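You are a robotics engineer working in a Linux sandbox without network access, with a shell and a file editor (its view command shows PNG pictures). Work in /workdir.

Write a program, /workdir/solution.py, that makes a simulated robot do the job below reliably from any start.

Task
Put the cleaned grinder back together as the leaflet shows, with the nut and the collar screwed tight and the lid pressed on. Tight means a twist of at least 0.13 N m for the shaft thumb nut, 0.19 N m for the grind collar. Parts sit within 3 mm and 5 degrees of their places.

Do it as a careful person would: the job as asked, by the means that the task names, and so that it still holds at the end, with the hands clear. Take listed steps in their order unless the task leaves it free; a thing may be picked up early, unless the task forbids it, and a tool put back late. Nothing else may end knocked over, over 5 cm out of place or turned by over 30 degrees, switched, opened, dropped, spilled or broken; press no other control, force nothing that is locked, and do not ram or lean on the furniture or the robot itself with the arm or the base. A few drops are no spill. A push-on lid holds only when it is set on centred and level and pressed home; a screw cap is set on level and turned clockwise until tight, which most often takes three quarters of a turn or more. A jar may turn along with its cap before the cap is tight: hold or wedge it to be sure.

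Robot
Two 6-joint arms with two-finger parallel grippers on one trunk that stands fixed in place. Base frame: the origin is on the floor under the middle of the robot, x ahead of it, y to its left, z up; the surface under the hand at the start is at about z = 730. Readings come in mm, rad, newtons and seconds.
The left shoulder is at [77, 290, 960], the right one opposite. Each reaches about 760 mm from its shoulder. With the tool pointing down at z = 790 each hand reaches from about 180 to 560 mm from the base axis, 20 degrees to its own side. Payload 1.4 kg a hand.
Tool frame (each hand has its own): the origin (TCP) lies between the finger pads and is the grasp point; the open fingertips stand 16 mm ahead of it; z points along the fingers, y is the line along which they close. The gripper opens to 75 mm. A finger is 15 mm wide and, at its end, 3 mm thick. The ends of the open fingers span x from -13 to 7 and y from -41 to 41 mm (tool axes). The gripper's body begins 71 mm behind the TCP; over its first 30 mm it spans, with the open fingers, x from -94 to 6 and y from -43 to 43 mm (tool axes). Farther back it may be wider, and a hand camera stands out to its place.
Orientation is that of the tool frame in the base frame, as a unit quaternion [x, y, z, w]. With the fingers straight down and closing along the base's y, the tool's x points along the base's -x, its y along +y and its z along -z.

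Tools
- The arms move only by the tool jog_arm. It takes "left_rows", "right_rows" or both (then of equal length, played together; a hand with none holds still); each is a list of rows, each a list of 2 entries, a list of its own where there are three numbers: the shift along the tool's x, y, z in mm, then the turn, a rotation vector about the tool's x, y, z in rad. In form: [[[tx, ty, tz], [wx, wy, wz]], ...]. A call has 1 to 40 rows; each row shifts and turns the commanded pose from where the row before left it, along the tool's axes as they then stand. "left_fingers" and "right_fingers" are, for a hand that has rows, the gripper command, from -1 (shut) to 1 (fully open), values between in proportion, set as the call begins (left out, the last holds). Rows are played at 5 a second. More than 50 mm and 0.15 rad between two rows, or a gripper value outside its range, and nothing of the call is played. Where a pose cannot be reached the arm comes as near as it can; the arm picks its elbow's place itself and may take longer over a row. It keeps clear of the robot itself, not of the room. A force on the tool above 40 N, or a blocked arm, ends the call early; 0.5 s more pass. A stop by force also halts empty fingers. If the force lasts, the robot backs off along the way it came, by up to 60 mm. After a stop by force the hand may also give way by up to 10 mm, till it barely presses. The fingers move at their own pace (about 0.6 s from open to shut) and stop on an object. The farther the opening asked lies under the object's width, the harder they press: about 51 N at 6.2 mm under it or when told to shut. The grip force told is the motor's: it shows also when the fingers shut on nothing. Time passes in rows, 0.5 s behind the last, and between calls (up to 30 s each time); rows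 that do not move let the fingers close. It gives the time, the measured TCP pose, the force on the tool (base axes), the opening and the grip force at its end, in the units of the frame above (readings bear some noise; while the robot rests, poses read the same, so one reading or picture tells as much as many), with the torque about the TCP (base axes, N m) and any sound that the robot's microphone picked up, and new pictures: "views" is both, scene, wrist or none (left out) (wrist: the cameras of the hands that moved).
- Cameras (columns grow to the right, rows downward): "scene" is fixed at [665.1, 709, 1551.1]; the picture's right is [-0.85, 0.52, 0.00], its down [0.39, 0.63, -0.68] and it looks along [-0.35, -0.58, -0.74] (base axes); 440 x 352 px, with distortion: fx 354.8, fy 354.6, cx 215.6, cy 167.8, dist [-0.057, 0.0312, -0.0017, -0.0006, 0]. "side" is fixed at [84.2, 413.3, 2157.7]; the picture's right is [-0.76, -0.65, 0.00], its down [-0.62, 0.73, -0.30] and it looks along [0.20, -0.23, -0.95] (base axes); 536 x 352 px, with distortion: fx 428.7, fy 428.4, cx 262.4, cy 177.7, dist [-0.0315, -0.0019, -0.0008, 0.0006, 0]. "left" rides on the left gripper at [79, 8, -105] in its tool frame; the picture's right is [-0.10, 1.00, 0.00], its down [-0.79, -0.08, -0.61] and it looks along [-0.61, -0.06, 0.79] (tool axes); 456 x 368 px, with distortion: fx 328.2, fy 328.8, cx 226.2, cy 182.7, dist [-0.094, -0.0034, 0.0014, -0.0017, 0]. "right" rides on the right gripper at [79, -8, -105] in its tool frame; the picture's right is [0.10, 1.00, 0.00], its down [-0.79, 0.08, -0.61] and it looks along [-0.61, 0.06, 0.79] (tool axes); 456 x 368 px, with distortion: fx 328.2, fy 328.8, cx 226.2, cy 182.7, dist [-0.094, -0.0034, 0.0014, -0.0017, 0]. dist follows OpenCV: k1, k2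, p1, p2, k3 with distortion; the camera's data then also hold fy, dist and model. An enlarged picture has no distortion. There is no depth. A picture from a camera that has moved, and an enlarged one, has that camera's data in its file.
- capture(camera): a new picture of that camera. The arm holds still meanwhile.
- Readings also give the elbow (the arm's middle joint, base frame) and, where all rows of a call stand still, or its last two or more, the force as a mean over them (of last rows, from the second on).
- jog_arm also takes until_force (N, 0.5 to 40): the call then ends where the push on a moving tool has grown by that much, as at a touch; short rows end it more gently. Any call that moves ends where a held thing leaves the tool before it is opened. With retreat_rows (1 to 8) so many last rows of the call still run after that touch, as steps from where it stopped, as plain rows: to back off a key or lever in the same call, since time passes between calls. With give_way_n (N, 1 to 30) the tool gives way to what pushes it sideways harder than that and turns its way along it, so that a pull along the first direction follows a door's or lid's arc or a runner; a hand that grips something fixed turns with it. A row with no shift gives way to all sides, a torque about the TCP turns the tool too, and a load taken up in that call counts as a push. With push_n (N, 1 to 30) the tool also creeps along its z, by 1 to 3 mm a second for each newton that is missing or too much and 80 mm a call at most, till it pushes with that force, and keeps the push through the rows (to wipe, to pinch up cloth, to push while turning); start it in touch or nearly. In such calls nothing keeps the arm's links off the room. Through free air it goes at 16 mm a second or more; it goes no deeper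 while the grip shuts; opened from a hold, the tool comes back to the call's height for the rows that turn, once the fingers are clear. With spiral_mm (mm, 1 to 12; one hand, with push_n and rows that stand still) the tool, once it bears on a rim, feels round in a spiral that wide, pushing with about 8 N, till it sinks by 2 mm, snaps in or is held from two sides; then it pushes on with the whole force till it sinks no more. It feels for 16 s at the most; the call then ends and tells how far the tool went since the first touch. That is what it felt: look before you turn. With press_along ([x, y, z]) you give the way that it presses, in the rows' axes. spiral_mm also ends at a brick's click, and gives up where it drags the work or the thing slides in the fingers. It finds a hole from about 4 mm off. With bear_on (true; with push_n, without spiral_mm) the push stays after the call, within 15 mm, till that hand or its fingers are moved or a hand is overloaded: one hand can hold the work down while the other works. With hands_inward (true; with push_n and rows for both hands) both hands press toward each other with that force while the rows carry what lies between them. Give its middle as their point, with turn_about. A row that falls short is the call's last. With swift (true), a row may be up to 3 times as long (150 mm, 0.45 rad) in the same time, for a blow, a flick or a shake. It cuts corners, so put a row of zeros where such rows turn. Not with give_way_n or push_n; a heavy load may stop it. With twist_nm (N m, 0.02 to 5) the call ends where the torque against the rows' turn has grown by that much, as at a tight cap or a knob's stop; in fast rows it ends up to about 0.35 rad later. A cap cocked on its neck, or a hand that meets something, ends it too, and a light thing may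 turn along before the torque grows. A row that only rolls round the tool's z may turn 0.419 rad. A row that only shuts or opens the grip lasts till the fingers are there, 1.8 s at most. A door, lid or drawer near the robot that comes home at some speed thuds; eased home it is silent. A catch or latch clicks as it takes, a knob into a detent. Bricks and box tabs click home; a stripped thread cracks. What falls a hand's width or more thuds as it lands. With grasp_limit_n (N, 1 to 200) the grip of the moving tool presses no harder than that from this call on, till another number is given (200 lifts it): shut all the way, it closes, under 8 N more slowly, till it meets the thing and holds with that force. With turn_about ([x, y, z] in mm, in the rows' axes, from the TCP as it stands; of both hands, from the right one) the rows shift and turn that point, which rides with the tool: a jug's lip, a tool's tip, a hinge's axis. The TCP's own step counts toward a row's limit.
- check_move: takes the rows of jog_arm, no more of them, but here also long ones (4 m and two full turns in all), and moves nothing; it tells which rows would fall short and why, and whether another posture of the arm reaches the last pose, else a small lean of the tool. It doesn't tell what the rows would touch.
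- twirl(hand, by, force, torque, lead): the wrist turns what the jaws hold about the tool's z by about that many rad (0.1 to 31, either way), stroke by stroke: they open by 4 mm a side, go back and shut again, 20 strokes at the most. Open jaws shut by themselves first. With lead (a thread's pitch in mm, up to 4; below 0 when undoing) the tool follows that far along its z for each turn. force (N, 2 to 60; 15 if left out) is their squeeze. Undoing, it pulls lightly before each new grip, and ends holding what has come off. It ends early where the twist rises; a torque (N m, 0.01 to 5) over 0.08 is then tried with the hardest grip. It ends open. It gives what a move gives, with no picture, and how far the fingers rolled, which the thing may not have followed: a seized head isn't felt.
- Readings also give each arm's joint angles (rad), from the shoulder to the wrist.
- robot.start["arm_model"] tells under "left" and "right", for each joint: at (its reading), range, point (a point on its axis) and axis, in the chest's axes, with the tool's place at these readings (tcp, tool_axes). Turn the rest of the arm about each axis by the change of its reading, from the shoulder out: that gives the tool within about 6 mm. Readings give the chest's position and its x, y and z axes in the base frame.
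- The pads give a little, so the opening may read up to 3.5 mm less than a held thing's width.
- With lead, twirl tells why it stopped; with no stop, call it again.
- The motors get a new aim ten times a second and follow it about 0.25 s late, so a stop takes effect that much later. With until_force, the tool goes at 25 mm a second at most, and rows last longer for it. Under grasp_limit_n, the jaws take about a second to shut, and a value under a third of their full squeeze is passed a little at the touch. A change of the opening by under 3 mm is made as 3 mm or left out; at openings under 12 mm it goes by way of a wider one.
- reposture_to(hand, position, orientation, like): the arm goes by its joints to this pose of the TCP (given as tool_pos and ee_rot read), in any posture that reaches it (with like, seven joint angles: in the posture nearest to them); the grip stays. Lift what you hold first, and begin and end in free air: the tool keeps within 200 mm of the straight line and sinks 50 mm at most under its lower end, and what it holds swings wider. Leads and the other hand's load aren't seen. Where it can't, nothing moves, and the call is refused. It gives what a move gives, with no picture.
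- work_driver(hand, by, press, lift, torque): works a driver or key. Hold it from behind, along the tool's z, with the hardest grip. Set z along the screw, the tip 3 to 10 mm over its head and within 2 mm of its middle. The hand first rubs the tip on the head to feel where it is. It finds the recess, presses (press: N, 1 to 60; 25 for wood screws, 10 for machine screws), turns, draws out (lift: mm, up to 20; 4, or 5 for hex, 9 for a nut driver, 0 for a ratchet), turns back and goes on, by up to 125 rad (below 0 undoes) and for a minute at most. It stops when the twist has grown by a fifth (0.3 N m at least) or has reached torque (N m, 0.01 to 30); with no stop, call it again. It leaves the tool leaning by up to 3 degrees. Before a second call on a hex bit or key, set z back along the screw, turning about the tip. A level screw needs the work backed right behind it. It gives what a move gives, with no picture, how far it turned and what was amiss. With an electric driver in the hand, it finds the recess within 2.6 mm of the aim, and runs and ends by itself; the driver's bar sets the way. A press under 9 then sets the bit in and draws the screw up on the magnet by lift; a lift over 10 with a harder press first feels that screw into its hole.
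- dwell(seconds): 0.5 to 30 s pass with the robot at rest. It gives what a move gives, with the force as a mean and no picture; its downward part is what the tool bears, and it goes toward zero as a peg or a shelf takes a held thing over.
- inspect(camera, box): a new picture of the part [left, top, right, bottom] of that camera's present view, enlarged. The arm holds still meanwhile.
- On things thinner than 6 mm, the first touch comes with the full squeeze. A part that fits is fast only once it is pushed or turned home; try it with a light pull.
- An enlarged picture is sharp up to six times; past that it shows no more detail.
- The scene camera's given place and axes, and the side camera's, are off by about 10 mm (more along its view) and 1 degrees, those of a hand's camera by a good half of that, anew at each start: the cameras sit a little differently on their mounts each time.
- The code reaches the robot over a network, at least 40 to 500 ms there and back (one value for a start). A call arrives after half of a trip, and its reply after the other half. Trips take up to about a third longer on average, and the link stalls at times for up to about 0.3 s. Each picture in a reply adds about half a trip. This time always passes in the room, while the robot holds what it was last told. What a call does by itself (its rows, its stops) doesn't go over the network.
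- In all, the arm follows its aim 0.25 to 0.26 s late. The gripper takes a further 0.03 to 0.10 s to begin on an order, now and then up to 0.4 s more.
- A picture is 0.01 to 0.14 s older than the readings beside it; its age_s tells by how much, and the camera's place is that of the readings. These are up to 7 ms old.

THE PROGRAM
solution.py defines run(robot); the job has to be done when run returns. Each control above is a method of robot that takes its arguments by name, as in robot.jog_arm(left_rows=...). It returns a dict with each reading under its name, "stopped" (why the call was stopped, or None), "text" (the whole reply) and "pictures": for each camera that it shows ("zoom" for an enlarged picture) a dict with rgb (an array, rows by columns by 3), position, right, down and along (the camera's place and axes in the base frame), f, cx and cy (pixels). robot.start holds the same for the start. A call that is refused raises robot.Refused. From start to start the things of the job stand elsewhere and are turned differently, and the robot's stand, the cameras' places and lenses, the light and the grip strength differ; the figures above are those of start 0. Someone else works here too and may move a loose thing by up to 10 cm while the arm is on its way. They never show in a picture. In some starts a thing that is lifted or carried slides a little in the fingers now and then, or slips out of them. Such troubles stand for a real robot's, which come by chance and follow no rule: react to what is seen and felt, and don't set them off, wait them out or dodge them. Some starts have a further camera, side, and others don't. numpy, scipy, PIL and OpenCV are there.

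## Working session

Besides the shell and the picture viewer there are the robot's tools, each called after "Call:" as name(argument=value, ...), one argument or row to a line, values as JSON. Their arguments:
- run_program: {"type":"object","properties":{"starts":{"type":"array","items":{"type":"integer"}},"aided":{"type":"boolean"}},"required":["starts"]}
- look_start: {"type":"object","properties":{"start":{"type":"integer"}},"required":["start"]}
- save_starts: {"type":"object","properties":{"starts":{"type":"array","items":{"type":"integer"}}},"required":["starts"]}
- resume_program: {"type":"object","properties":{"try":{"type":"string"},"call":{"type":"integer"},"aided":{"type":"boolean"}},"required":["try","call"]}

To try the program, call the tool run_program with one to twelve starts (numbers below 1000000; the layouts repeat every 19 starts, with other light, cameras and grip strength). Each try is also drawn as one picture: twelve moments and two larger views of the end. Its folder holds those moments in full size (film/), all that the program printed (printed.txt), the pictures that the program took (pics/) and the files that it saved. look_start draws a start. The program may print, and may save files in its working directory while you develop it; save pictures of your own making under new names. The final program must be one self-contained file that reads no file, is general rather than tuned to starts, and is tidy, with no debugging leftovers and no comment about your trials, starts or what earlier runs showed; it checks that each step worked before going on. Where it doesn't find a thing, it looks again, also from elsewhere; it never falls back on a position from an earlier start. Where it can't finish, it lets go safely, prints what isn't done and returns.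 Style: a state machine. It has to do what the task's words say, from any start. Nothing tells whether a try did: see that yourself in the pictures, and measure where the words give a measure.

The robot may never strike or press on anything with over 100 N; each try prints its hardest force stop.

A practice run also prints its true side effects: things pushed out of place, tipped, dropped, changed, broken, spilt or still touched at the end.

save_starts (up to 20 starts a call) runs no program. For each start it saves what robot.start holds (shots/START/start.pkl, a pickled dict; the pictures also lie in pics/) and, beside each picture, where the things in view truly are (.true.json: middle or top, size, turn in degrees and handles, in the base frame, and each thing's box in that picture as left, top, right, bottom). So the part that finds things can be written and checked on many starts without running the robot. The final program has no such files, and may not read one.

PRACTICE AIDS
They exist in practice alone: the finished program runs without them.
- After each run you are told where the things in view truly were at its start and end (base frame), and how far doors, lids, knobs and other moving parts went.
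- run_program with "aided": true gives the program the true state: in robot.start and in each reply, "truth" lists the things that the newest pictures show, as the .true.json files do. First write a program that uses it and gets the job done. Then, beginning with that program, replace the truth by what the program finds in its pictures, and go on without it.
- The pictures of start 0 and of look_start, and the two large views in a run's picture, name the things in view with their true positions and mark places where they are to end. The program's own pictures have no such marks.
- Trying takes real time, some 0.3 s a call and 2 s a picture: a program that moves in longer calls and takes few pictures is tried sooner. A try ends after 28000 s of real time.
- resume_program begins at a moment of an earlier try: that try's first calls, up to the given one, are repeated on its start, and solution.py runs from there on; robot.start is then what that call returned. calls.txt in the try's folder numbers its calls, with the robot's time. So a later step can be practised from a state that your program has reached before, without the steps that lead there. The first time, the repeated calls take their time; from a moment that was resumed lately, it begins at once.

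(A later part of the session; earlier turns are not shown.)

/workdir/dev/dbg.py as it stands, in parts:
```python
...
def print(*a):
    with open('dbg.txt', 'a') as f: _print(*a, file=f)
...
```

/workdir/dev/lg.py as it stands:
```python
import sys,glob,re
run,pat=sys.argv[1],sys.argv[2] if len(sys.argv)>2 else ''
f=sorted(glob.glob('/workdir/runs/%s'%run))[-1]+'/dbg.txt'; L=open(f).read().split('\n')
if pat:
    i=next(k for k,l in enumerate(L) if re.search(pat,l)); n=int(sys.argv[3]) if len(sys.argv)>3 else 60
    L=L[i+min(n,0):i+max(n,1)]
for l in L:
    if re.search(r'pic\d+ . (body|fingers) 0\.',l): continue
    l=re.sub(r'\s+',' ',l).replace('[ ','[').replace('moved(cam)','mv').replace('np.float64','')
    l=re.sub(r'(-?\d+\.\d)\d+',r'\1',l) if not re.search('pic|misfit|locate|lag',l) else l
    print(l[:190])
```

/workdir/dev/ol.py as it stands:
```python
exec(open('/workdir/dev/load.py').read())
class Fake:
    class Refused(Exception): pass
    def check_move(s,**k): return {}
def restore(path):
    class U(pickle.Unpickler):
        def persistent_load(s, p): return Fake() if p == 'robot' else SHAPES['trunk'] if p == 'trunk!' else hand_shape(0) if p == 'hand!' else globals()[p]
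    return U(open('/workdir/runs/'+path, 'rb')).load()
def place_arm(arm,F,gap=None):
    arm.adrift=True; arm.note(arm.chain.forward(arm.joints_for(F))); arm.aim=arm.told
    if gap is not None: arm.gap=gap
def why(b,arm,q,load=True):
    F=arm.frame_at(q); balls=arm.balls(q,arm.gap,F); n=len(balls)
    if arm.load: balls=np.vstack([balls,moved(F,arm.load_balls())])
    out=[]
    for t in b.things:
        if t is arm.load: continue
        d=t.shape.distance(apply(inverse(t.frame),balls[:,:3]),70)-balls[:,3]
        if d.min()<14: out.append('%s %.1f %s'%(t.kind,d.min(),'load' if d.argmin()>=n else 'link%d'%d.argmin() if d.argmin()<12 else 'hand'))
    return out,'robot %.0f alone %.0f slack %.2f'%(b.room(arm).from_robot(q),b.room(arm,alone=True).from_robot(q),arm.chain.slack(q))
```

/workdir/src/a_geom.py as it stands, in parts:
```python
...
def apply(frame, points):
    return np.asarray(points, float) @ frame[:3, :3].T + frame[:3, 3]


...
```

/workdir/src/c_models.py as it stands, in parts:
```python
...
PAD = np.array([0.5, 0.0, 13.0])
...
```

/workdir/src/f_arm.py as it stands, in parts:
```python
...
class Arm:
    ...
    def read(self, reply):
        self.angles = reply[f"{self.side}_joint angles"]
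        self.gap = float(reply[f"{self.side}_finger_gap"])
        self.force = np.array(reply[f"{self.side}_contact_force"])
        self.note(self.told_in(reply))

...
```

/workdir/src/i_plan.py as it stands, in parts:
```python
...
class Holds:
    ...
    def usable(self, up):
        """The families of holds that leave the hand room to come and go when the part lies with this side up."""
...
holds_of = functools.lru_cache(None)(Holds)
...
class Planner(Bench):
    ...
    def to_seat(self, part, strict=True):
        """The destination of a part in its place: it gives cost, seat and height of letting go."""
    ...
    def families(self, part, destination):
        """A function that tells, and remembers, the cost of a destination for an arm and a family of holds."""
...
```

```bash
cd /workdir && cat dev/sim.py; sed -n 1,12p src/c_models.py; cat src/g_room.py; python dev/lg.py 049_start10 'SETBACK 4 ' 130 | grep -v "File \|~~\|\^^\|raise \|self\.\|^$\|grip (\|objection" | cut -c1-130 | head -90
```

```text
# ideal kinematic robot with no pictures, for exercising code paths
exec(open('/workdir/dev/ol.py').read())
import traceback
class Ideal(Fake):
    def __init__(s,b): s.b=b; s.n=0; s.width=None
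    def reply(s,arm,T,gap):
        q=arm.chain.solve(T); ang=np.zeros(7); ang[Chain.JOINTS]=q if q is not None else arm.q
        return {'stopped':None,'text':'',arm.side+'_ee_rot':Rotation.from_matrix(T[:3,:3]).as_quat(),arm.side+'_tool_pos':T[:3,3],arm.side+'_joint angles':ang.tolist(),arm.side+'_finger_gap':gap,arm.side+'_contact_force':[0,0,getattr(s,'fz',0)]}
    def jog_arm(s,**k):
        s.n+=1; arm=s.b.arms['right_rows' in k]; T=arm.aim
        for a,w in k[arm.side+'_rows']: T=T@twist(np.r_[a,w])
        gap=arm.gap
        if arm.side+'_fingers' in k:
            gap=37.5*(1+k[arm.side+'_fingers'])
            if gap<0.1 and 'grasp_limit_n' in k and s.width: gap=s.width
        return s.reply(arm,T,gap)
    def reposture_to(s,hand,position,orientation,like):
        arm=s.b.arms[hand=='right']; return s.reply(arm,pose(Rotation.from_quat(orientation).as_matrix(),position),arm.gap)
def ideal(path):
    b=restore(path); r=Ideal(b); b.robot=r
    for a in b.arms: a.robot=r; a.squash=1.0; a.force=np.zeros(3); a.spoilt=[]
    return b
Bench.sight=lambda s,arm,things,*a,**k:[True]*len(things)
_co=Fitter.close_on
def co(s,part,grasp,plan):
    def p(arms):
        g=plan(arms)
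        if g: s.robot.width=g.width-1
        return g
    g=_co(s,part,grasp,p); print('   grasp',g.arm.side,'cost %.1f width %.1f'%(g.cost,g.width),'pad',apply(g.local,PAD),'pitch %.0f'%(angle_between((part.frame@g.local)[:3,2],-UP)/DEG)); return g
Fitter.close_on=co
def step(b,n=9,until=('check',)):
    st=b.decide; print({k:v[0] for k,v in b.stages(b.part).items()})
    for i in range(n*2):
        t=time.process_time(); name=st.__name__
        if name in until: break
        try: st=st()
        except Exception as e: print('EXC',name,e); print(''.join(traceback.format_tb(e.__traceback__)[-3:])); return
        if name!='decide': print(name,'%.1fs'%(time.process_time()-t),'direct',b.direct,'at',b.part.middle,'up',b.part.frame[2,:3],'calls',b.robot.n,flush=True)


# ---------------------------------------------------------------- the hand, the grinder and its parts

TABLE, BOARD = 730.0, 740.0
TURN = 2 * math.pi

# Sections of a finger: z, front x, back x, and from half the opening out: pad, front edge, back edge.
FINGER = np.array([(16.0, 6.95, -3.3, -0.57, 2.8, 2.8), (-10.55, 7.0, -27.85, 0.89, 7.65, 6.6),
                   (-34.0, 7.2, -49.5, 2.18, 17.15, 14.1), (-52.4, 7.45, -70.0, 3.2, 24.6, 21.0),
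                   (-70.2, 7.9, -85.0, 4.2, 24.0, 21.0)])
HAND_BALLS = np.array([(x, y, z, 8) for x in np.linspace(-87, -1, 8) for y in np.linspace(-36, 36, 7) for z in (-78, -94)] +


# ---------------------------------------------------------------- keeping clear

class Room:
    """What one arm has to keep clear of: the table, the things, the robot's trunk and the other arm."""

    MARGIN = 14.0

    def __init__(self, arm, placed, other=None):
        """`placed` are (shape, pose) pairs, `other` the balls of the other arm."""
        self.arm, self.other = arm, other
        self.solids = [(shape, inverse(frame)) for shape, frame in placed]
        corners = np.array([apply(frame, list(itertools.product(*zip(shape.low, shape.high)))) for shape, frame in placed])
        self.lows, self.highs = corners.reshape(-1, 8, 3).min(axis=1), corners.reshape(-1, 8, 3).max(axis=1)

    def spaces(self, frames, balls, cap=MARGIN):
        """For each pose, the least distance from balls carried there to the table and the things."""
        frames = np.reshape(frames, (-1, 4, 4))
        points = (balls[:, :3] @ frames[:, :3, :3].transpose(0, 2, 1) + frames[:, None, :3, 3]).reshape(-1, 3)
        radii = np.tile(balls[:, 3], len(frames))
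        least = np.minimum(points[:, 2] - radii - TABLE, cap)
        low, high = (points.T - radii).min(axis=1) - cap, (points.T + radii).max(axis=1) + cap
        for i in np.nonzero(((self.lows < high) & (self.highs > low)).all(axis=1))[0]:
            shape, back = self.solids[i]
            least = np.minimum(least, shape.distance(apply(back, points), cap + radii) - radii)
        return least.reshape(len(frames), -1).min(axis=1)

    def from_robot(self, q):
        """The least distance from the robot's stand and from the other arm."""
        balls = self.arm.balls(q)[6:]
        least = (SHAPES["trunk"].distance(balls[:, :3], 120) - balls[:, 3]).min() + 6
        if self.other is not None:
            least = min(least, (cdist(balls[:, :3], self.other[:, :3]) - balls[:, 3:] - self.other[:, 3]).min())
        return float(least)

    def clearance(self, q, gap, load=None, cap=MARGIN, frame=None):
        """The room round the arm at these joint angles; `load` are the balls of what it holds."""
        frame = self.arm.frame_at(q) if frame is None else frame
        balls = self.arm.balls(q, gap, frame)
        if load is not None:
            balls = np.vstack([balls, moved(frame, load)])
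        return min(self.spaces(np.eye(4), balls, cap)[0], self.from_robot(q))

    def at(self, frame, gap, load=None, cap=MARGIN, slack=0.04):
        """The room round the arm with the hand at a pose; far below zero out of reach."""
        q = self.arm.joints_for(frame)
        return self.clearance(q, gap, load, cap, frame) if self.arm.chain.slack(q) > slack else -100.0

    def routes(self, goal, gap, load=None):
        """Clear ways from where the arm is to a goal, as closely spaced joint angles; the plainest first."""
        chain, start = self.arm.chain, self.arm.q
        ends = [(chain.forward(q)[:3, 3], self.clearance(q, gap, load)) for q in (start, goal)]

        def steps(a, b):
            return np.linspace(a, b, 2 + int(np.abs((b - a) * (30, 30, 25, 17, 14, 10)).max()))[1:]

        def free(q):
            place = chain.forward(q)[:3, 3]
            need = min([self.MARGIN] + [room + 0.15 * norm(place - end) for end, room in ends]) - 1.5
            return chain.slack(q) > 0 and self.clearance(q, gap, load) >= need

        def raised(q, by):
            if not by:
                return q
            tool = chain.forward(q)
            inward = unit(np.r_[(chain.base - tool[:3, 3])[:2], 0])
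            tries = [chain.solve(shift(*(by * (UP + k * inward))) @ tool) for k in (0, 0.4, 0.8)]
            return next((q for q in tries if chain.slack(q) > 0.02), q - by / 450 * np.array([0, 1, 0, 0, 0, 0]))

        def eased(q):
            tries = [chain.solve(shift(*apply(spin(z=k * TURN / 12), (20, 0, 12))) @ chain.forward(q)) for k in range(12)]
            return max([q] + [q for q in tries if chain.slack(q) > 0.02], key=lambda q: self.clearance(q, gap, load, 40))

        first, last = eased(start), eased(goal)
        rises = sorted(itertools.product((0, 40, 90, 150, 220, 290), repeat=2), key=sum)
        ways = itertools.chain(
            (way for a, b in rises for way in ([raised(start, a), raised(goal, b)], [first, raised(first, a), raised(last, b), last])),
            ([first, raised(first, a), raised((start + goal) / 2, 150) + RANDOM.normal(0, 0.3, 6), raised(last, b), last]
             for a, b in RANDOM.choice((0, 40, 90, 150), (80, 2))))
        tested = {}
        for way in ways:
            legs = [(a, b) for a, b in zip([start, *way], [*way, goal]) if a is not b]
            for a, b in legs:
                key = a.tobytes() + b.tobytes()
                if key not in tested:
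                    tested[key] = all(free(q) for q in RANDOM.permutation(steps(a, b)))
                if not tested[key]:
                    break
            else:
                yield np.vstack([steps(a, b) for a, b in legs])
SETBACK 4 call 707
Setback: the spring is not where it was.
== recover spring [c707 t1165 r1430]
== search spring [c709 t1172 r1432]
 locate spring 0.00 shown 0.0 at None 0.0s
 peer [720. -185. 748.] right [c714 t1176 r1437]
 locate spring 0.18 shown 1.8 at [755. -20. 737.] 0.9s
 peer [585. -235. 748.] right [c719 t1180 r1444]
 locate spring 0.22 shown 0.9 at [720. -10. 737.] 1.3s
 peer [805. -145. 748.] right [c724 t1186 r1450]
 locate spring 0.22 shown 0.7 at [715. -10. 737.] 1.2s
 peer [675. -355. 748.] right [c729 t1191 r1457]
 locate spring 0.45 shown 0.7 at [610. -440. 737.] 1.9s
 peer [610. -440. 737.] right [c734 t1198 r1464]
 locate spring 0.37 shown 3.2 at [650. -260. 747.] 2.8s
 peer [650. -260. 747.] right [c739 t1205 r1475]
 locate spring 0.26 shown 4.9 at [660. -260. 737.] 2.2s
 peer [460. -265. 748.] right [c744 t1211 r1484]
 locate spring 0.26 shown 4.9 at [660. -260. 737.] 2.2s
 peer [660. -260. 737.] right [c749 t1218 r1492]
 locate spring 0.32 shown 4.5 at [665. -260. 737.] 2.0s
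 peer [700. 0. 748.] left [c754 t1225 r1501]
 locate spring 0.37 shown 4.7 at [650. -260. 747.] 2.7s
== fetch spring [c754 t1225 r1508]
 plan_grasp 0.1s None
 stages {(0.0, 0.0, 1.0): 0.0, (1.0, 0.0, 0.0): 15.0, (-1.0, 0.0, 0.0): 45.0} 0.1s
 plan_grasp 0.1s None
== draw_out spring [c754 t1225 r1508]
 plan_grasp 0.8s None
! spring: the spring is not where it was [c754 t1225 r1512]
SETBACK 5 call 754
Setback: the spring is not where it was.
== recover spring [c754 t1225 r1512]
== search spring [c756 t1235 r1515]
 locate spring 0.00 shown 0.0 at None 0.0s
 peer [695. -285. 748.] right [c761 t1237 r1519]
 locate spring 0.17 shown 1.5 at [835. -40. 737.] 1.1s
 peer [550. -260. 748.] right [c766 t1242 r1525]
 locate spring 0.16 shown 4.1 at [660. -105. 737.] 1.8s
 peer [720. -215. 748.] right [c771 t1248 r1532]
 locate spring 0.14 shown 2.9 at [835. -40. 737.] 1.1s
 peer [670. -350. 748.] right [c776 t1253 r1539]
 locate spring 0.22 shown 7.5 at [650. -265. 747.] 2.4s
 peer [435. -300. 748.] right [c781 t1260 r1548]
 locate spring 0.22 shown 7.5 at [650. -265. 747.] 2.2s
 peer [695. -205. 748.] right [c786 t1267 r1556]
 locate spring 0.22 shown 0.4 at [655. -375. 737.] 2.7s
 peer [600. 25. 748.] left [c791 t1273 r1568]
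 locate spring 0.24 shown 1.8 at [665. 180. 737.] 2.4s
 peer [430. 215. 748.] left [c796 t1281 r1578]
 locate spring 0.40 shown 0.3 at [360. 415. 737.] 2.5s
 peer [360. 415. 737.] left [c801 t1288 r1588]
 locate spring 0.31 shown 0.6 at [670. 385. 737.] 4.0s
 peer [670. 385. 737.] left [c806 t1296 r1600]
 locate spring 0.22 shown 0.4 at [655. -375. 737.] 2.9s
 peer [390. -560. 748.] right [c811 t1305 r1609]
 locate spring 0.22 shown 0.4 at [655. -375. 737.] 3.6s
 peer [345. -80. 748.] right [c817 t1314 r1623]
 locate spring 0.20 shown 1.8 at [335. 65. 737.] 3.3s
 peer [835. 515. 748.] left [c822 t1322 r1633]
 locate spring 0.22 shown 0.4 at [655. -375. 737.] 3.0s
 peer [555. -605. 748.] right [c827 t1331 r1644]
! spring: not found: spring [c827 t1331 r1644]
SETBACK 6 call 827
Setback: not found: spring.
== recover spring [c827 t1331 r1644]
== search spring [c829 t1335 r1646]
 locate spring 0.20 shown 1.8 at [335. 65. 737.] 3.5s
 peer [540. -275. 748.] right [c834 t1341 r1659]
 locate spring 0.20 shown 1.8 at [335. 65. 737.] 2.6s
 peer [715. -250. 748.] right [c839 t1348 r1669]
 locate spring 0.21 shown 2.5 at [685. -260. 737.] 2.2s
 peer [665. -355. 748.] right [c844 t1355 r1677]
 locate spring 0.20 shown 0.4 at [720. -10. 737.] 3.1s
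 peer [315. -390. 748.] right [c850 t1363 r1688]
 locate spring 0.32 shown 1.4 at [310. -280. 737.] 3.1s
 peer [655. -625. 748.] right [c855 t1371 r1697]
 locate spring 0.32 shown 1.4 at [310. -280. 737.] 3.1s
 peer [310. -280. 737.] right [c860 t1380 r1710]
 locate spring 0.23 shown 3.7 at [325. -290. 737.] 3.1s
 peer [580. -10. 748.] right [c865 t1389 r1723]
 locate spring 0.23 shown 3.7 at [325. -290. 737.] 1.9s
 peer [750. 285. 748.] left [c870 t1395 r1735]
 locate spring 0.23 shown 3.7 at [325. -290. 737.] 2.9s
 peer [360. -35. 748.] right [c875 t1403 r1747]
 locate spring 0.23 shown 3.7 at [325. -290. 737.] 3.1s
 peer [710. 65. 748.] left [c880 t1410 r1758]
 locate spring 0.23 shown 3.7 at [325. -290. 737.] 4.0s
 peer [435. 200. 748.] left [c885 t1419 r1771]
 locate spring 0.23 shown 3.7 at [325. -290. 737.] 2.8s
```

```bash
cd /workdir && python dev/lg.py 049_start10 'SETBACK 4 ' -75 | grep -v "File \|~~\|\^^\|raise \|self\.\|^$\|grip (np\|objection" | cut -c1-150;  python dev/lg.py 049_start10 'SETBACK 7 ' 50 | grep -v "File \|~~\|\^^\|raise \|self\.\|^$\|grip (np\|objection" | cut -c1-150
```

```text
 pic113 r spring 0.84/27 mv [-0.9 0.4 0.2] err [-0.6 -6.6 0.3] tilt 1.3/2
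 pic114 l spring 0.76/48 mv [-0.1 -0.4 0.1] err [-0.9 -7.8 0.5] tilt 1.0/2
 offset [0.6 -1. 3.4] tilt 0.9
 grip (14.6,) -> 14.6 read-aim [-0.2 -1.8 0.2]
== check spring [c675 t1127 r1386]
 pic115 l spring 0.78/49 mv [0.2 -0.3 0. ] err [-1.3 -7.6 -0.2] tilt 0.1/0
 pic116 r spring 0.77/81 mv [0.2 0.2 -0.2] err [-1.5 -7.5 0. ] tilt 0.4/0
 confirm True
 offset [-0.2 0.2 -0.0] tilt 0.5
 misfit 0.07 true [([17.7, 30.0, 130.0], 0)]
 misfit 0.07 true [([17.7, 30.0, 130.0], 0)]
The spring is in its place.
== choose None [c677 t1127 r1388]
CHECKPOINT 7 call 677
== fetch spring [c677 t1127 r1388]
 plan_grasp 0.5s ('left', 2.3, 9.0, 23.0, 'pitch 35/35', 'pad [2.4 0. 15.2]')
 pic117 l spring 0.64/98 mv [0.2 -0.7 -0.4] err [1.2 -6.3 -0.1] tilt 0.0/0
 plan_grasp 0.0s ('left', 2.3, 9.0, 23.0, 'pitch 35/35', 'pad [2.4 0. 15.2]')
 settle miss [0.5 -1.0 -0.3] bias [-0.3 -0.8 -1.6]
 pic118 l spring 0.63/98 mv [0. 0.1 0.1] err [1.3 -6.3 -0.1] tilt 0.0/0
 settle miss [-0.2 -0.4 -0.3] bias [-0.7 -0.8 -2.2]
 grip (0, 20) -> 8.7 read-aim [1.2 0.9 2.4 ]
== seat spring [c690 t1145 r1398]
 pic119 l spring 0.72/73 mv [0. -0.1 0.1] err [-0.3 -7.6 1. ] tilt 0.4/0
 pic120 r spring 0.87/36 mv [-0.2 0.2 -0. ] err [-0.2 -7.5 0.2] tilt 0.3/0
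 glide miss [0.4 -0.1 0.8] bias [0.3 -0.1 0.6]
 pic121 r spring 0.91/26 mv [-0.7 0.1 0.1] err [-0.4 -6.9 0.8] tilt 0.3/0
 pic122 l spring 0.74/60 mv [0. -0.1 0.1] err [-0.1 -7. 0.5] tilt 0.6/0
 offset [0.2 0.0 11.1] tilt 0.5
 advance miss [0.3 0.2 -0.8]
 offset [-0.5 -0.0 6.4] tilt 0.4
 advance miss [1.0 0.8 0.4]
 offset [-1.4 -0.4 4.1] tilt 0.4
 pic123 r spring 0.94/13 mv [-0.8 0.9 0. ] err [0. -7.6 0.4] tilt 1.4/0
 pic124 l spring 0.74/44 mv [0.5 -0.5 0.2] err [1.1 -6.1 0.6] tilt 1.3/0
 offset [0.8 0.8 5.2] tilt 1.2
 grip (14.7,) -> 14.6 read-aim [-0.4 0.0 -0.1]
== check spring [c705 t1165 r1422]
 pic125 l spring 0.80/54 mv [0.6 -0.7 -0.1] err [0.3 -6.5 -0.2] tilt 0.5/0
 pic126 r spring 0.75/60 mv [-0. 0.1 0. ] err [0.3 -6.5 -0.2] tilt 0.6/0
 confirm True
 offset [-0.1 0.5 -0.5 ] tilt 0.8
 misfit 0.13 true [([18.7, -30.0, 130.0], 0), ([17.7, 30.0, 130.0], 0)]
 misfit 0.13 true [([18.7, -30.0, 130.0], 0), ([17.7, 30.0, 130.0], 0)]
The spring is in its place.
== choose None [c707 t1165 r1426]
CHECKPOINT 8 call 707
== fetch spring [c707 t1165 r1426]
 plan_grasp 0.1s None
 stages {(0.0, 0.0, 1.0): 0.0, (1.0, 0.0, 0.0): 15.0, (-1.0, 0.0, 0.0): 45.0} 0.2s
 plan_grasp 0.1s None
== draw_out spring [c707 t1165 r1427]
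 plan_grasp 0.9s None
! spring: the spring is not where it was [c707 t1165 r1430]
SETBACK 4 call 707
SETBACK 7 call 900
Setback: not found: spring.
== recover spring [c900 t1442 r1794]
== search spring [c902 t1446 r1796]
 locate spring 0.49 shown 1.2 at [325. -290. 737.] 2.4s
 peer [325. -290. 737.] right [c907 t1452 r1803]
 locate spring 0.58 shown 0.1 at [430. 195. 747.] 1.5s
 peer [430. 195. 747.] left [c912 t1458 r1809]
 locate spring 0.60 shown 0.9 at [435. 205. 747.] 1.8s
 peer [435. 205. 747.] left [c917 t1465 r1818]
 locate spring 0.60 shown 0.9 at [435. 205. 747.] 2.0s
== fetch spring [c917 t1465 r1820]
 plan_grasp 0.5s None
 stages {(0.0, 0.0, 1.0): 0.0, (1.0, 0.0, 0.0): 15.0, (-1.0, 0.0, 0.0): 45.0} 0.1s
 plan_grasp 9.1s ('left', 5.7, 9.0, 23.0, 'pitch 0/0', 'pad [3. 0. 13.5]')
 plan_grasp 0.1s ('left', 5.7, 9.0, 23.0, 'pitch 0/0', 'pad [3. 0. 13.5]')
 settle miss [0.1 0.2 -0.9] bias [0.0 0.6 -0.9 ]
 settle miss [-0.1 -0.1 -0.4] bias [0.0 0.6 -0.9 ]
 grip (0, 20) -> 8.6 read-aim [-0.8 -0.3 0.2]
== lay_aside spring [c927 t1492 r1845]
 stages {(0.0, 0.0, 1.0): 0.0, (1.0, 0.0, 0.0): 15.0, (-1.0, 0.0, 0.0): 45.0} 0.1s
 pic127 l spring 0.76/57 mv [-0.1 -0.1 0. ] err [-0.4 -5.4 0.4] tilt 0.3/0
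 glide miss [0.5 -0.7 -0.2] bias [0. 0. 0.]
 advance miss [1.0 0.4 -0.8 ]
 grip (14.6,) -> 14.4 read-aim [0.4 0.3 0.1]
 set_down at [383.4 114.9 747.1] up [0. 0. 1.] 1.2s
== fetch spring [c934 t1504 r1855]
 plan_grasp 0.7s ('left', 3.8, 9.0, 23.0, 'pitch 55/55', 'pad [1.7 0. 15.9]')
 pic128 l spring 0.69/98 mv [-0.8 0. -0.9] err [-0.6 -5.2 0.1] tilt 0.0/0
 plan_grasp 0.0s ('left', 3.8, 9.0, 23.0, 'pitch 55/55', 'pad [1.7 0. 15.9]')
 settle miss [0.1 -0.3 -1.0] bias [0. 0. 0.]
 pic129 l spring 0.64/94 mv [-1.5 -0.6 0.7] err [-0.5 -6.3 0.1] tilt 0.0/0
 settle miss [-0.3 0.0 -0.0] bias [0.1 -1.1 0.3]
 grip (0, 20) -> 8.6 read-aim [0.0 0.7 -0.2]
== seat spring [c945 t1519 r1865]
 pic130 l spring 0.87/77 mv [0. -0.8 1. ] err [-1.2 -9.9 0.3] tilt 1.4/1
 pic131 r spring 0.87/35 mv [1.3 0.4 1.5] err [-0.8 -8. 0.3] tilt 1.9/1
 glide miss [0.3 -1.5 -0.5] bias [0.2 -1.2 -0.4]
 pic132 r spring 0.81/24 mv [-0. -0.3 -0.1] err [-0.5 -5.9 -1.2] tilt 0.2/1
 pic133 l spring 0.85/43 mv [0.1 -0.1 -0.1] err [-1.9 -7.5 0.1] tilt 0.0/1
```

```bash
cd /workdir && python dev/lg.py 049_start10 '== search' 75 | grep -v "pic\d* " | cut -c1-150 | head -80; ls runs/049_start10/pan | head -30
```

```text
== search None [c64 t63 r66]
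 locate body 0.68 shown 3.6 at [513.7 -10. 790. ] 2.5s
 locate carrier 0.66 shown 4.2 at [575. 100. 752.] 0.7s
 locate hopper 0.59 shown 2.9 at [625. -330. 758.] 0.4s
 locate guard 0.61 shown 5.7 at [330. -265. 740.] 0.5s
 locate collar 0.62 shown 5.6 at [410. -160. 762.5] 0.6s
 locate bellows 0.71 shown 3.6 at [685. -235. 749.] 0.5s
 locate cup 0.51 shown 5.7 at [450. 90. 792.] 0.5s
 locate lid 0.61 shown 5.1 at [545. -360. 749.] 0.4s
 locate ring 0.70 shown 5.7 at [350. 440. 741.] 0.4s
 locate chute 0.58 shown 0.9 at [670. 50. 745.] 12.3s
 locate sweeper 0.70 shown 3.7 at [335. 365. 736.] 0.5s
 locate cone 0.71 shown 3.2 at [545. 430. 738.6] 0.3s
 locate nut 0.75 shown 5.5 at [560. 370. 745.92] 0.2s
 locate spacer 0.76 shown 5.8 at [490. 365. 741.9] 0.4s
 locate spring 0.65 shown 4.9 at [505. 190. 747.] 0.6s
 locate spring 0.63 shown 5.2 at [465. 230. 747.] 0.5s
 locate spring 0.49 shown 0.3 at [690. 30. 737.] 0.6s
 peer [670. 50. 745.] left [c69 t98 r198]
 locate chute 0.56 shown 3.6 at [655. 75. 755.] 7.2s
 locate spring 0.34 shown 0.8 at [690. -205. 737.] 0.5s
 peer [690. -205. 737.] right [c74 t112 r226]
 locate spring 0.31 shown 3.1 at [330. -290. 737.] 0.4s
 peer [725. 350. 748.] left [c79 t117 r231]
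 locate spring 0.31 shown 3.1 at [330. -290. 737.] 0.6s
 peer [330. -290. 737.] right [c85 t123 r236]
 locate spring 0.35 shown 0.7 at [660. -260. 737.] 0.7s
 peer [660. -260. 737.] right [c90 t128 r241]
 locate spring 0.34 shown 0.8 at [690. -205. 737.] 0.6s
 peer [690. -205. 737.] right [c95 t132 r245]
 locate spring 0.34 shown 0.8 at [690. -205. 737.] 1.0s
 peer [725. 170. 748.] left [c100 t137 r249]
 locate spring 0.34 shown 0.8 at [690. -205. 737.] 0.7s
 peer [485. 75. 748.] left [c105 t142 r255]
 locate spring 0.39 shown 2.9 at [340. 340. 737.] 1.9s
 peer [340. 340. 737.] left [c110 t149 r263]
 locate spring 0.36 shown 3.4 at [290. 555. 737.] 1.2s
 peer [290. 555. 737.] left [c115 t155 r268]
 locate spring 0.53 shown 1.2 at [695. -210. 737.] 2.2s
== choose None [c115 t155 r271]
CHECKPOINT 0 call 115
== fetch cup [c115 t155 r271]
 plan_grasp 0.0s ('left', 0.4, 53.0, 67.0, 'pitch 15/15', 'pad [0. 0. 48.]')
 pic3 l cup 0.68/557 mv [0.3 -0.8 -0.1] err [-1.4 -6.2 1. ] tilt 0.1/0
 plan_grasp 0.0s ('left', 0.4, 53.0, 67.0, 'pitch 15/15', 'pad [0. 0. 48.]')
 grip ((67.0),) -> 67.1 read-aim [1.9 0.7 3.2]
 grip ((67.0),) -> 67.1 read-aim [1.4 0.5 1.6]
 settle miss [-0.3 -0.1 -0.1 ] bias [-0.8 -0.4 -1.7]
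 grip ((58.0),) -> 58.1 read-aim [1.0 0.4 3.5]
 settle miss [0.0 0.0 -2. ] bias [-0.8 -0.4 -1.7]
 grip (0, 25) -> 53.0 read-aim [0.7 0.7 2.5]
== seat cup [c126 t174 r281]
 pic4 l cup 0.68/478 mv [0.2 -0.3 0.3] err [-2.2 -6.7 0.8] tilt 0.6/1
 pic5 l cup 0.70/477 mv [-0. -0. 0.] err [-1.4 -7. 0.2] tilt 0.3/1
 pic6 l cup 0.69/477 mv [0. 0. -0.1] err [-1.6 -7. 0.7] tilt 1.0/1
 glide miss [1.3 -3.3 1.5] bias [1.0 -2.6 1.2]
 pic7 r cup 0.58/369 mv [-0.8 -0.4 0.6] err [-2.1 -6. 0.1] tilt 0.4/1
 pic8 l cup 0.72/476 mv [-0. -0. -0.1] err [-1.8 -6.6 -0.2] tilt 0.5/1
 glide miss [0.3 1.6 -0.0] bias [1.2 -1.8 1.1]
 pic9 r cup 0.65/365 mv [-0.1 0. 0.4] err [-1.9 -5.9 0.1] tilt 0.5/1
 pic10 l cup 0.70/477 mv [-0. -0. -0.] err [-1.8 -6.2 0.1] tilt 0.6/1
 glide miss [1. 1.6 0.1] bias [1.6 -1.2 1.2]
 glide miss [0.3 0.7 0.7] bias [1.8 -0.9 1.5]
 offset [-0.9 0.1 5.2] tilt 0.6
 advance miss [0.5 0.1 -1.4]
 offset [-0.7 0.6 1.4] tilt 0.5
 pic11 r cup 0.79/348 mv [-1. -0.8 -0.4] err [-1.3 -6.9 -0.2] tilt 0.8/1
01.jpg
02.jpg
03.jpg
04.jpg
05.jpg
06.jpg
07.jpg
08.jpg
09.jpg
10.jpg
11.jpg
12.jpg
13.jpg
14.jpg
15.jpg
16.jpg
17.jpg
18.jpg
19.jpg
20.jpg
21.jpg
22.jpg
23.jpg
24.jpg
25.jpg
26.jpg
27.jpg
28.jpg
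29.jpg
30.jpggrep: warning: stray \ before d
```

```bash
cd /workdir && python - <<'EOF'
import cv2,numpy as np,glob
fs=sorted(glob.glob('runs/049_start10/pan/*.jpg'))[:6]
ims=[cv2.imread(f) for f in fs]; print([i.shape for i in ims])
ims=[cv2.resize(i,(560,452)) for i in ims]
cv2.imwrite('tmp/a.png',np.vstack([np.hstack(ims[:3]),np.hstack(ims[3:6])]))
EOF
grep -n "pic[0-9]* . spring" runs/049_start10/dbg.txt | head -5
```

```text
[(736, 912, 3), (736, 912, 3), (736, 912, 3), (736, 912, 3), (736, 912, 3), (736, 912, 3)]
758:   pic103 l spring 0.66/98 moved(cam) [ 0.2 -0.7 -0.4] err [ 1.  -6.7 -0.2] tilt 0.1/0
760:   pic104 l spring 0.60/98 moved(cam) [-0. -0.  0.] err [ 1.  -6.7 -0.2] tilt 0.1/0
762:   pic105 l spring 0.60/98 moved(cam) [-0.3 -0.3 -0.2] err [ 0.9 -6.8 -0.2] tilt 0.1/0
765:   pic106 l spring 0.62/98 moved(cam) [ 0.5 -0.1  0. ] err [ 1.  -6.7 -0.2] tilt 0.1/0
773:   pic107 l spring 0.68/72 moved(cam) [0.  0.1 0.1] err [-1.  -7.9  0.7] tilt 0.3/1
```

View /workdir/tmp/a.png

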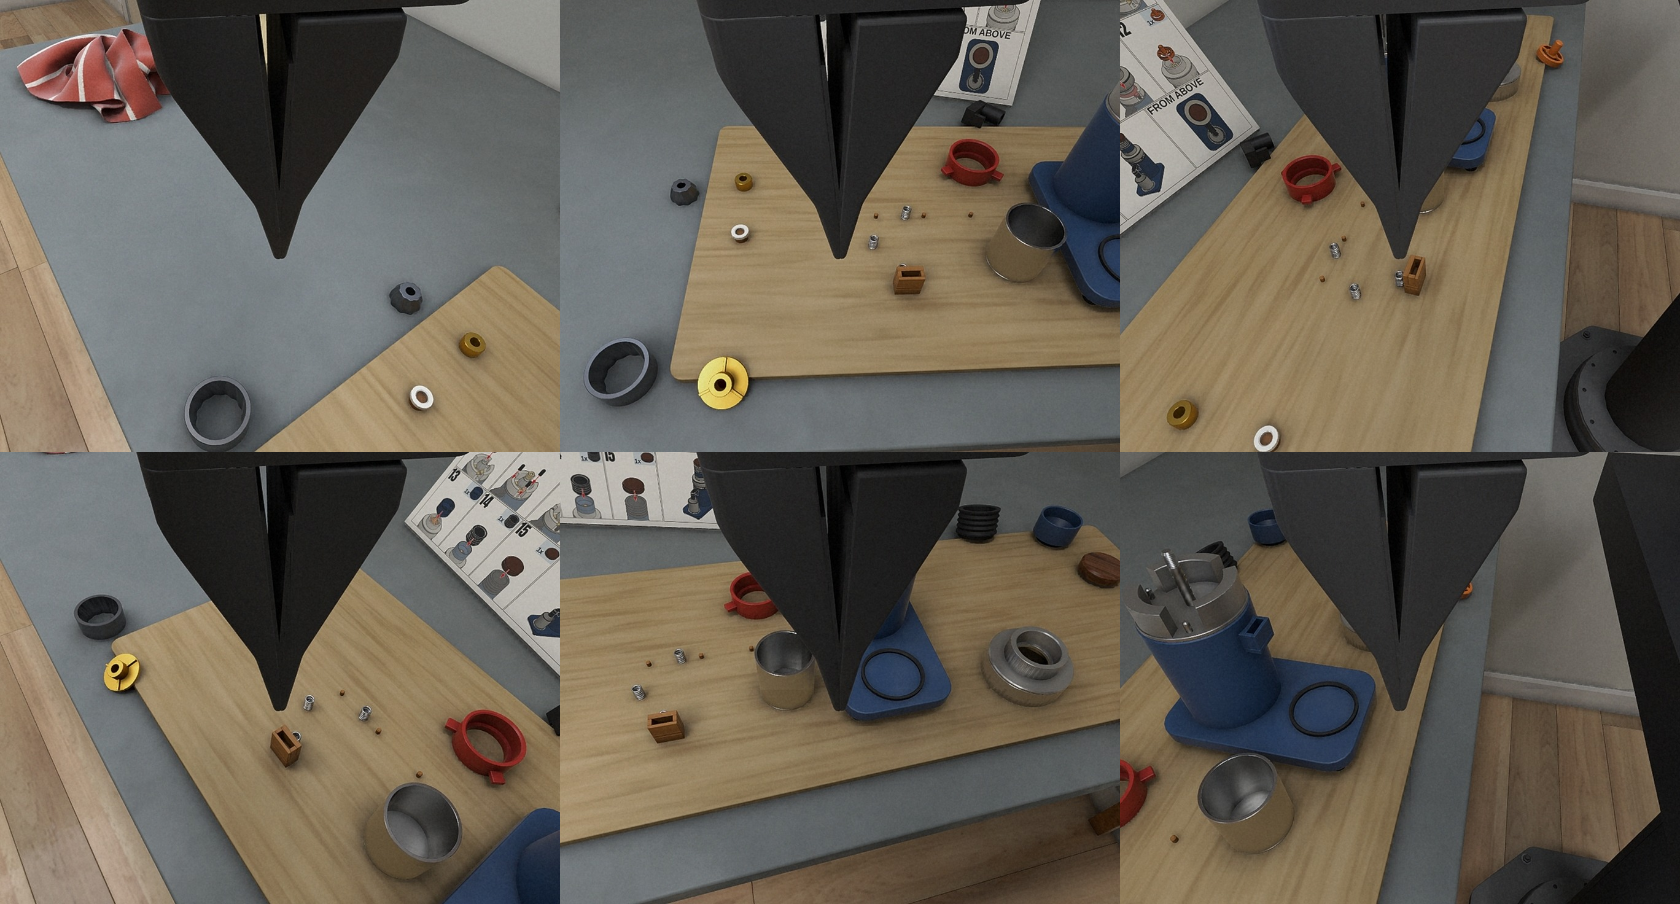

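```bash
cd /workdir && F='File \|~~\|\^^\|raise \|self\.\|^$\|grip (\|objection'; grep -n -B12 -A8 "force" runs/049_start22/dbg.txt | grep -v "$F" | cut -c1-260 | head -40; echo ....; python dev/lg.py 049_start8 'SETBACK 1 ' 75 | grep -v "$F" | cut -c1-150; echo ...; python dev/lg.py 049_start23 'SETBACK 1 ' -28 | grep -v '~~\|\^^' | cut -c1-150
```

```text
181-CHECKPOINT 3 call 188
182-== fetch cone [c188 t326 r379]
183-   plan_grasp 0.8s ('left', 3.7, 30.0, 44.0, 'pitch 3/25', 'pad [ 0. -0. 10.]')
184-   pic33 l cone 0.54/211 moved(cam) [-1.2  1.9 -0.6] err [ 2.4 -3.6  1. ] tilt 26.7/26
185-   plan_grasp 0.3s ('left', 3.47, 30.0, 44.0, 'pitch 9/25', 'pad [ 0.  0. 10.]')
186-   pic34 l cone 0.60/161 moved(cam) [-0.2  0.1 -0.2] err [ 2.4 -3.7  1.1] tilt 27.0/26
187-   plan_grasp 0.3s ('left', 3.52, 30.0, 44.0, 'pitch 3/25', 'pad [ 0. -0. 10.]')
188-   pic35 l cone 0.57/194 moved(cam) [ 0.1  0.3 -0.1] err [ 2.4 -3.6  1.2] tilt 27.1/26
190-   settle miss [ 0.53  0.67 -0.64] bias [0. 0. 0.]
192-   settle miss [-0.1  -0.35 -1.4 ] bias [0. 0. 0.]
193:   [214 jog_arm] stops so far: 1, the hardest at 46 N | stopped in row 1 (left hand): the force on the tool passed its limit at 46 N (the readings are from after the stop); the commanded pose is now the measured one STOP:stopped in row 1 (left hand): the f
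195-! cone: the cone is not where it was [c214 t351 r394]
201-
....
SETBACK 1 call 314
Setback: the right arm was stopped: stopped in row 3 (right hand): the held thing left the tool; the commanded pose is now the measured one.
== recover sweeper [c314 t349 r491]
 offset [-252.8 -143.7 -132.3] tilt 7.4
== search sweeper [c316 t352 r492]
 locate sweeper 0.00 shown 0.0 at None 0.0s
 peer [285. 120. 748.] left [c321 t356 r496]
 locate sweeper 0.55 shown 2.3 at [285. 120. 746.] 0.2s
== fetch sweeper [c321 t356 r496]
 plan_grasp 0.7s None
 stages {(0.0, 0.0, 1.0): 0.0, (0.0, 0.0, -1.0): 30.0} 0.0s
 plan_grasp 1.0s ('left', 44.6, 39.6, 53.6, 'pitch 4/175', 'pad [0. 0. 1.2]')
 pic30 l sweeper 0.63/248 mv [-2.3 -0.5 1.8] err [1.4 1.7 -7. ] tilt 179.4/0
 plan_grasp 0.4s None
! sweeper: the sweeper cannot be taken as planned [c325 t367 r503]
SETBACK 2 call 325
Setback: the sweeper cannot be taken as planned.
== recover sweeper [c325 t367 r503]
== fetch sweeper [c327 t370 r504]
 plan_grasp 0.7s None
 stages {(0.0, 0.0, 1.0): 0.0, (0.0, 0.0, -1.0): 30.0} 0.0s
 plan_grasp 0.7s None
== draw_out sweeper [c327 t370 r506]
 plan_grasp 2.0s ('right', 4.9, 38.0, 52.0, 'pitch 0/179', 'pad [-0.2 1.1 0.3]')
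 pic31 r sweeper 0.60/243 mv [-0.8 -1.5 0. ] err [1.4 1.2 -7.6] tilt 179.4/0
 plan_grasp 1.4s None
! sweeper: the sweeper cannot be taken as planned [c330 t382 r518]
SETBACK 3 call 330
Setback: the sweeper cannot be taken as planned.
== recover sweeper [c330 t382 r518]
== fetch sweeper [c332 t386 r520]
 plan_grasp 0.7s None
 stages {(0.0, 0.0, 1.0): 0.0, (0.0, 0.0, -1.0): 30.0} 0.0s
 plan_grasp 0.7s None
== draw_out sweeper [c332 t386 r522]
 plan_grasp 2.9s None
! sweeper: the sweeper is not where it was [c332 t386 r527]
SETBACK 4 call 332
Setback: the sweeper is not where it was.
== recover sweeper [c332 t386 r527]
== search sweeper [c334 t394 r531]
 locate sweeper 0.00 shown 0.0 at None 0.0s
 peer [285. 115. 748.] left [c340 t399 r535]
 locate sweeper 0.53 shown 2.4 at [285. 125. 746.] 0.2s
== fetch sweeper [c340 t399 r536]
 plan_grasp 0.6s ('left', 4.4, 17.2, 31.2, 'pitch 45/45', 'pad [0. 0. 10.4]')
 pic32 l sweeper 0.72/417 mv [-0.6 0.8 -0.6] err [1.6 -2.7 0.2] tilt 0.2/0
 plan_grasp 0.2s ('left', 4.4, 17.2, 31.2, 'pitch 45/45', 'pad [0. 0. 10.4]')
 settle miss [-0.0 -0.0 -0.2] bias [0.3 0.1 -0.8 ]
 pic33 l sweeper 0.72/413 mv [0.6 0.3 -0.8] err [1.6 -2.1 0.3] tilt 0.2/0
...
 offset [-0.4 -0.4 8.4] tilt 0.9
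 wiggle miss [0.5 -0.8 0.6]
 offset [-1.4 0.1 6.7] tilt 1.0
 advance miss [-0.0 -1.3 -2.1]
 offset [-1.5 0.8 6.6] tilt 1.3
 wiggle miss [-0.0 -1.0 -0.9]
 offset [-1.2 0.6 6.5] tilt 1.1
 wiggle miss [-0.0 -0.9 -1.4]
 offset [-1.2 0.6 6.9 ] tilt 1.0
 pic117 r spring 0.72/21 mv [-0.7 0.8 0.1] err [-0.9 0.5 -0.7] tilt 1.4/4
 pic118 l spring 0.77/32 mv [-0.4 0.8 0.1] err [-0.4 0.3 -0.4] tilt 1.6/4
 offset [-0.3 1.4 7.9] tilt 1.5
 pic119 r spring FAIL mv [0. 0. 0.] err [0.7 2.8 1.7] tilt 1.6/4
 pic120 r spring 0.64/27 mv [0.1 1.4 -0.3] err [0.6 2.9 3.1] tilt 1.6/4
 pic121 l spring 0.64/58 mv [0.1 -0.9 -0.3] err [0.4 2. 1.8] tilt 3.0/4
 reconcile err [0.4 2. 1.8] tilt 3.0/4
! spring: the left arm cannot reach there [c608 t908 r1448]
 File "solution.py", line 3017, in g
 t = time.process_time(); r = f(self, *a, **k); x = show(self, r, time.process_time() - t, *a, **k)
 File "solution.py", line 1188, in glide
 path = self.line(shift(*self.bias) @ goal, way, self.RUN_UP * np.array([0.7, 1, 1, 0.8, 0.7, 0.5, 0.3, 0.1, 0]))
 File "solution.py", line 1179, in line
 raise Setback(f"the {self.side} arm cannot reach there")

SETBACK 1 call 608
```

```bash
cd /workdir && sed -n '/def viewpoint/,$p' src/h_bench.py; sed -n '/def follow/,/def advance/p' src/f_arm.py
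```

```text
    def viewpoint(self, arm, point, distances, merit, pitches=(15, 0, 30, 42, -15), apart=24):
        """The best clear pose with the camera on a point, a little below the fingertips; merit(eye) is 0 to 1."""
        room, radial = self.room(arm), heading(point - arm.chain.base)
        choices = sorted((0.12 * i + 0.04 * k + 0.1 * abs(yaw), distance, pitch, radial + yaw)
                         for i, distance in enumerate(distances) for k, pitch in enumerate(pitches)
                         for yaw in np.arange(-90, 91, 15) * DEG)
        best, most = None, -0.3
        for cost, distance, pitch, yaw in choices:
            if 1 - cost <= most:
                break
            frame = hand_down(point, yaw, pitch * DEG) @ shift(*-apply(arm.camera.local, distance * unit((0, -0.2, 1))))
            if room.at(frame, arm.gap, arm.load_balls(), 25) >= 24 and room.from_robot(arm.joints_for(frame)) > apart:
                worth = merit(apply(frame, arm.camera.local[:3, 3]))
                if worth > 0.2 and worth - cost > most:
                    best, most = frame, worth - cost
        return best

    def face(self, arm, thing):
        """Bring a hand's camera where a thing shows well, from another side than now.  Tells whether it got there."""
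        points, side = apply(thing.frame, probes(thing.shape)[::4, :3]), arm.camera.frame[:3, 3] - thing.middle
        frame = self.viewpoint(arm, thing.middle, (190, 250, 330), lambda eye: min(1, 1.5 * self.showing(points, eye, thing))
                               * min(1, 0.5 + 1.5 * angle_between(eye - thing.middle, side)))
        if frame is None:
            return False
        try:
            self.travel(arm, frame, 75)
        except Setback:
            return False
        return True
    def follow(self, path, gap=None, **options):
        """Play joint angles; a move that is cut short is a setback."""
        reply = self.jog([self.chain.forward(q) for q in path], gap, **options)
        if reply["stopped"] or "out of reach" in reply["text"]:
            raise Setback(f"the {self.side} arm was stopped: {reply['stopped'] or 'out of reach'}")
        if self.dropped:
            raise Setback(f"the {self.load.kind} has left the fingers")

    def paced(self, path):
        """A closely spaced path thinned to rows as long as allowed, slowing toward both ends."""
        path = np.vstack([self.q, path])
        poses = [self.chain.forward(q) for q in path]
        lengths = np.cumsum([0] + [max(np.divide(gap_between(a, b), (46, 0.14))) for a, b in zip(poses, poses[1:])])
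        marks = np.cumsum(np.r_[0.5, np.ones(math.ceil(lengths[-1] + 0.1) - 1), 0.4, 0.15, 0])
        return np.array([np.interp(marks * lengths[-1] / marks[-1], lengths, joint) for joint in path.T]).T

    def objection(self, path):
        """Why the robot would not go through these joint angles; empty if it would."""
        poses = [self.aim] + [self.chain.forward(q) for q in path[::math.ceil(len(path) / 40)]]
        steps = [untwist(inverse(a) @ b) for a, b in zip(poses, poses[1:])]
        try:
            reply = self.robot.check_move(**{f"{self.side}_rows": [[s[:3].tolist(), s[3:].tolist()] for s in steps]})
        except self.robot.Refused:
            return ""
        return reply.get(f"{self.side} hand would fall short") or ""

    def regain(self):
        """In free air: make sure of the commanded pose, which is lost at a stop and creeps over many rows."""
        if self.adrift or self.played > 150:
            self.aim = self.told if self.adrift else self.aim
            try:
                reply = self.robot.reposture_to(hand=self.side, position=self.aim[:3, 3].tolist(), like=list(self.angles),
                                                orientation=Rotation.from_matrix(self.aim[:3, :3]).as_quat().tolist())
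            except self.robot.Refused:
                return
            self.read(reply)
            self.adrift, self.played = bool(reply["stopped"]), 0
            if self.adrift:
                self.aim = self.told
                raise Setback(f"the {self.side} arm was stopped: {reply['stopped']}")

    def grip(self, gap, force=200):
        self.jog([self.aim], gap, grasp_limit_n=force)

    def line(self, goal, way, heights):
        """Joint angles for poses that lie back from a goal by these heights."""
        path = [self.joints_for(shift(*(np.asarray(way) * height)) @ goal) for height in heights]
        if min(self.chain.slack(q) for q in path) < 0:
            raise Setback(f"the {self.side} arm cannot reach there")

    def glide(self, goal, way, gain, **options):
        """Come in to a pose against the direction `way`, with each joint turning one way so that its lag repeats.

        What the hand misses by is made up for in the next glide.
        """
        shares = np.array([0.5, 1, 1, 0.7, 0.4, 0.15, 0, 0, 0])
        path = self.line(shift(*self.bias) @ goal, way, self.RUN_UP * np.array([0.7, 1, 1, 0.85, 0.7, 0.5, 0.3, 0.12, 0]))
        signs = np.where(path[-1] - path[1] > -2e-3, 1, -1)
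        extra = signs * np.maximum(self.WIND_UP - signs * (path[-1] - path[1]), 0)
        self.follow(path - shares[:, None] * extra + signs * self.LAG, **options)
        self.bias = np.clip(self.bias + gain * np.clip(goal[:3, 3] - self.frame[:3, 3], -4, 4), -6, 6)

    def advance(self, goal, step=3.0, **options):
```

```bash
cd /workdir && sed -n '/^class Thing/,$p' src/e_belief.py; cat > tmp/sp.py <<'EOF'
exec(open('/workdir/dev/ol.py').read())
H=holds_of('spring')
def desc(i):
    L=H.locals[i]; th=math.degrees(math.atan2(-L[2,0],-L[2,2])); return 'th %.0f pad %s c%.1f'%(th,apply(L,PAD).round(1),H.costs[i])
for up in ((1,0,0),(-1,0,0)):
    print(up,[desc(i) for i in sorted(H.usable(up)) if abs(math.degrees(math.atan2(-H.locals[i][2,0],-H.locals[i][2,2])))<66])
U=H.usable((0.0,0.0,1.0)); print('upright',sorted({int(desc(i).split()[1]) for i in U}))
for run in ('049_start25','049_start10','049_start43','049_start22','049_start30','049_start8'):
  for cp in ('06','08'):
    b=restore(run+'/cp_%s.pkl'%cp); part=[p for p in b.parts if p.kind=='spring' and p not in b.done][0]
    on=b.families(part,b.to_seat(part)); out=[]
    for i in sorted(H.usable((1,0,0))|H.usable((-1,0,0))):
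        c=min(on(a,i) for a in b.arms)
        if c<np.inf: out.append(desc(i)+' %.1f'%c)
    allth=sorted({int(desc(i).split()[1]) for i in set(H.families.tolist()) if min(on(a,i) for a in b.arms)<np.inf})
    print(run,cp,out,allth)
EOF
export OMP_NUM_THREADS=1 OPENBLAS_NUM_THREADS=1; python tmp/sp.py
```

```text
class Thing:
    """Something with an uncertain pose, in the room or fixed to a holder.

    Its model may be a little too large or too small, so that it seems farther or nearer than it is.
    """

    def __init__(self, belief, kind, local, spread, holder=None):
        self.belief, self.kind, self.anchor, self.holder = belief, kind, local, holder
        self.span = belief.add(np.zeros(6), spread)
        self.size = belief.add([0], [0.002 + 0.3 / norm(self.shape.high - self.shape.low) if kind in SHAPES else 0.001])

    @property
    def shape(self):
        return SHAPES[self.kind]

    @property
    def local(self):
        return self.anchor @ twist(self.belief.mean[self.span])

    @property
    def frame(self):
        return self.holder.frame @ self.local if self.holder else self.local

    @property
    def middle(self):
        return apply(self.frame, (self.shape.low + self.shape.high) / 2)

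    def apparent(self, ray):
        """The pose that it seems to have to a camera whose ray to it, in its own axes, is this one."""
        return self.frame @ shift(*(ray * self.belief.mean[self.size]))

    def jacobian(self):
        """How the pose, in its own axes, depends on the filter's errors."""
        result = np.eye(len(self.belief.mean))[self.span]
        return result + adjoint(inverse(self.local)) @ self.holder.jacobian() if self.holder else result

    def jacobian_from(self, origin, ray=np.zeros(3)):
        result = self.jacobian()
        result[:3, self.size] = ray[:, None]
        return result - adjoint(inverse(self.frame) @ origin.frame) @ origin.jacobian() if origin else result

    def put(self, frame, spread, holder=None, pivot=None):
        """Forget the old pose for this one."""
        self.holder, self.anchor = holder, inverse(holder.frame) @ frame if holder else frame
        self.belief.mean[self.span] = 0
        self.belief.rewrite(self.span, np.zeros((6, len(self.belief.mean))), variance(spread, pivot))

    def hand_over(self, holder, spread, pivot=None):
        """From now on it is fixed to another holder; it may have shifted by `spread` meanwhile."""
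        frame, jacobian = self.frame, self.jacobian_from(holder)
        self.holder, self.anchor = holder, inverse(holder.frame) @ frame if holder else frame
        self.belief.mean[self.span] = 0
        self.belief.rewrite(self.span, jacobian, variance(spread, pivot))

    def loosen(self, spread, pivot=None):
        self.hand_over(self.holder, spread, pivot)
(1, 0, 0) ['th -60 pad [2.8 0.  8.4] c2.5', 'th -55 pad [3.2 0.  8.7] c2.5', 'th -50 pad [3.5 0.  9. ] c2.5', 'th -45 pad [3.9 0.  9.3] c2.5', 'th -40 pad [4.2 0.  9.7] c2.5']
(-1, 0, 0) []
upright [-45, -40, -35, -30, -25, -20, -15, -10, -5, 0, 5, 10, 15, 20, 25, 30, 35, 40, 45, 50, 55]
049_start25 06 [] [30, 35, 40, 45, 50, 55, 60, 65, 70]Traceback (most recent call last):
  File "/workdir/tmp/sp.py", line 10, in <module>
    b=restore(run+'/cp_%s.pkl'%cp); part=[p for p in b.parts if p.kind=='spring' and p not in b.done][0]
  File "<string>", line 8, in restore
FileNotFoundError: [Errno 2] No such file or directory: '/workdir/runs/049_start25/cp_08.pkl'
```

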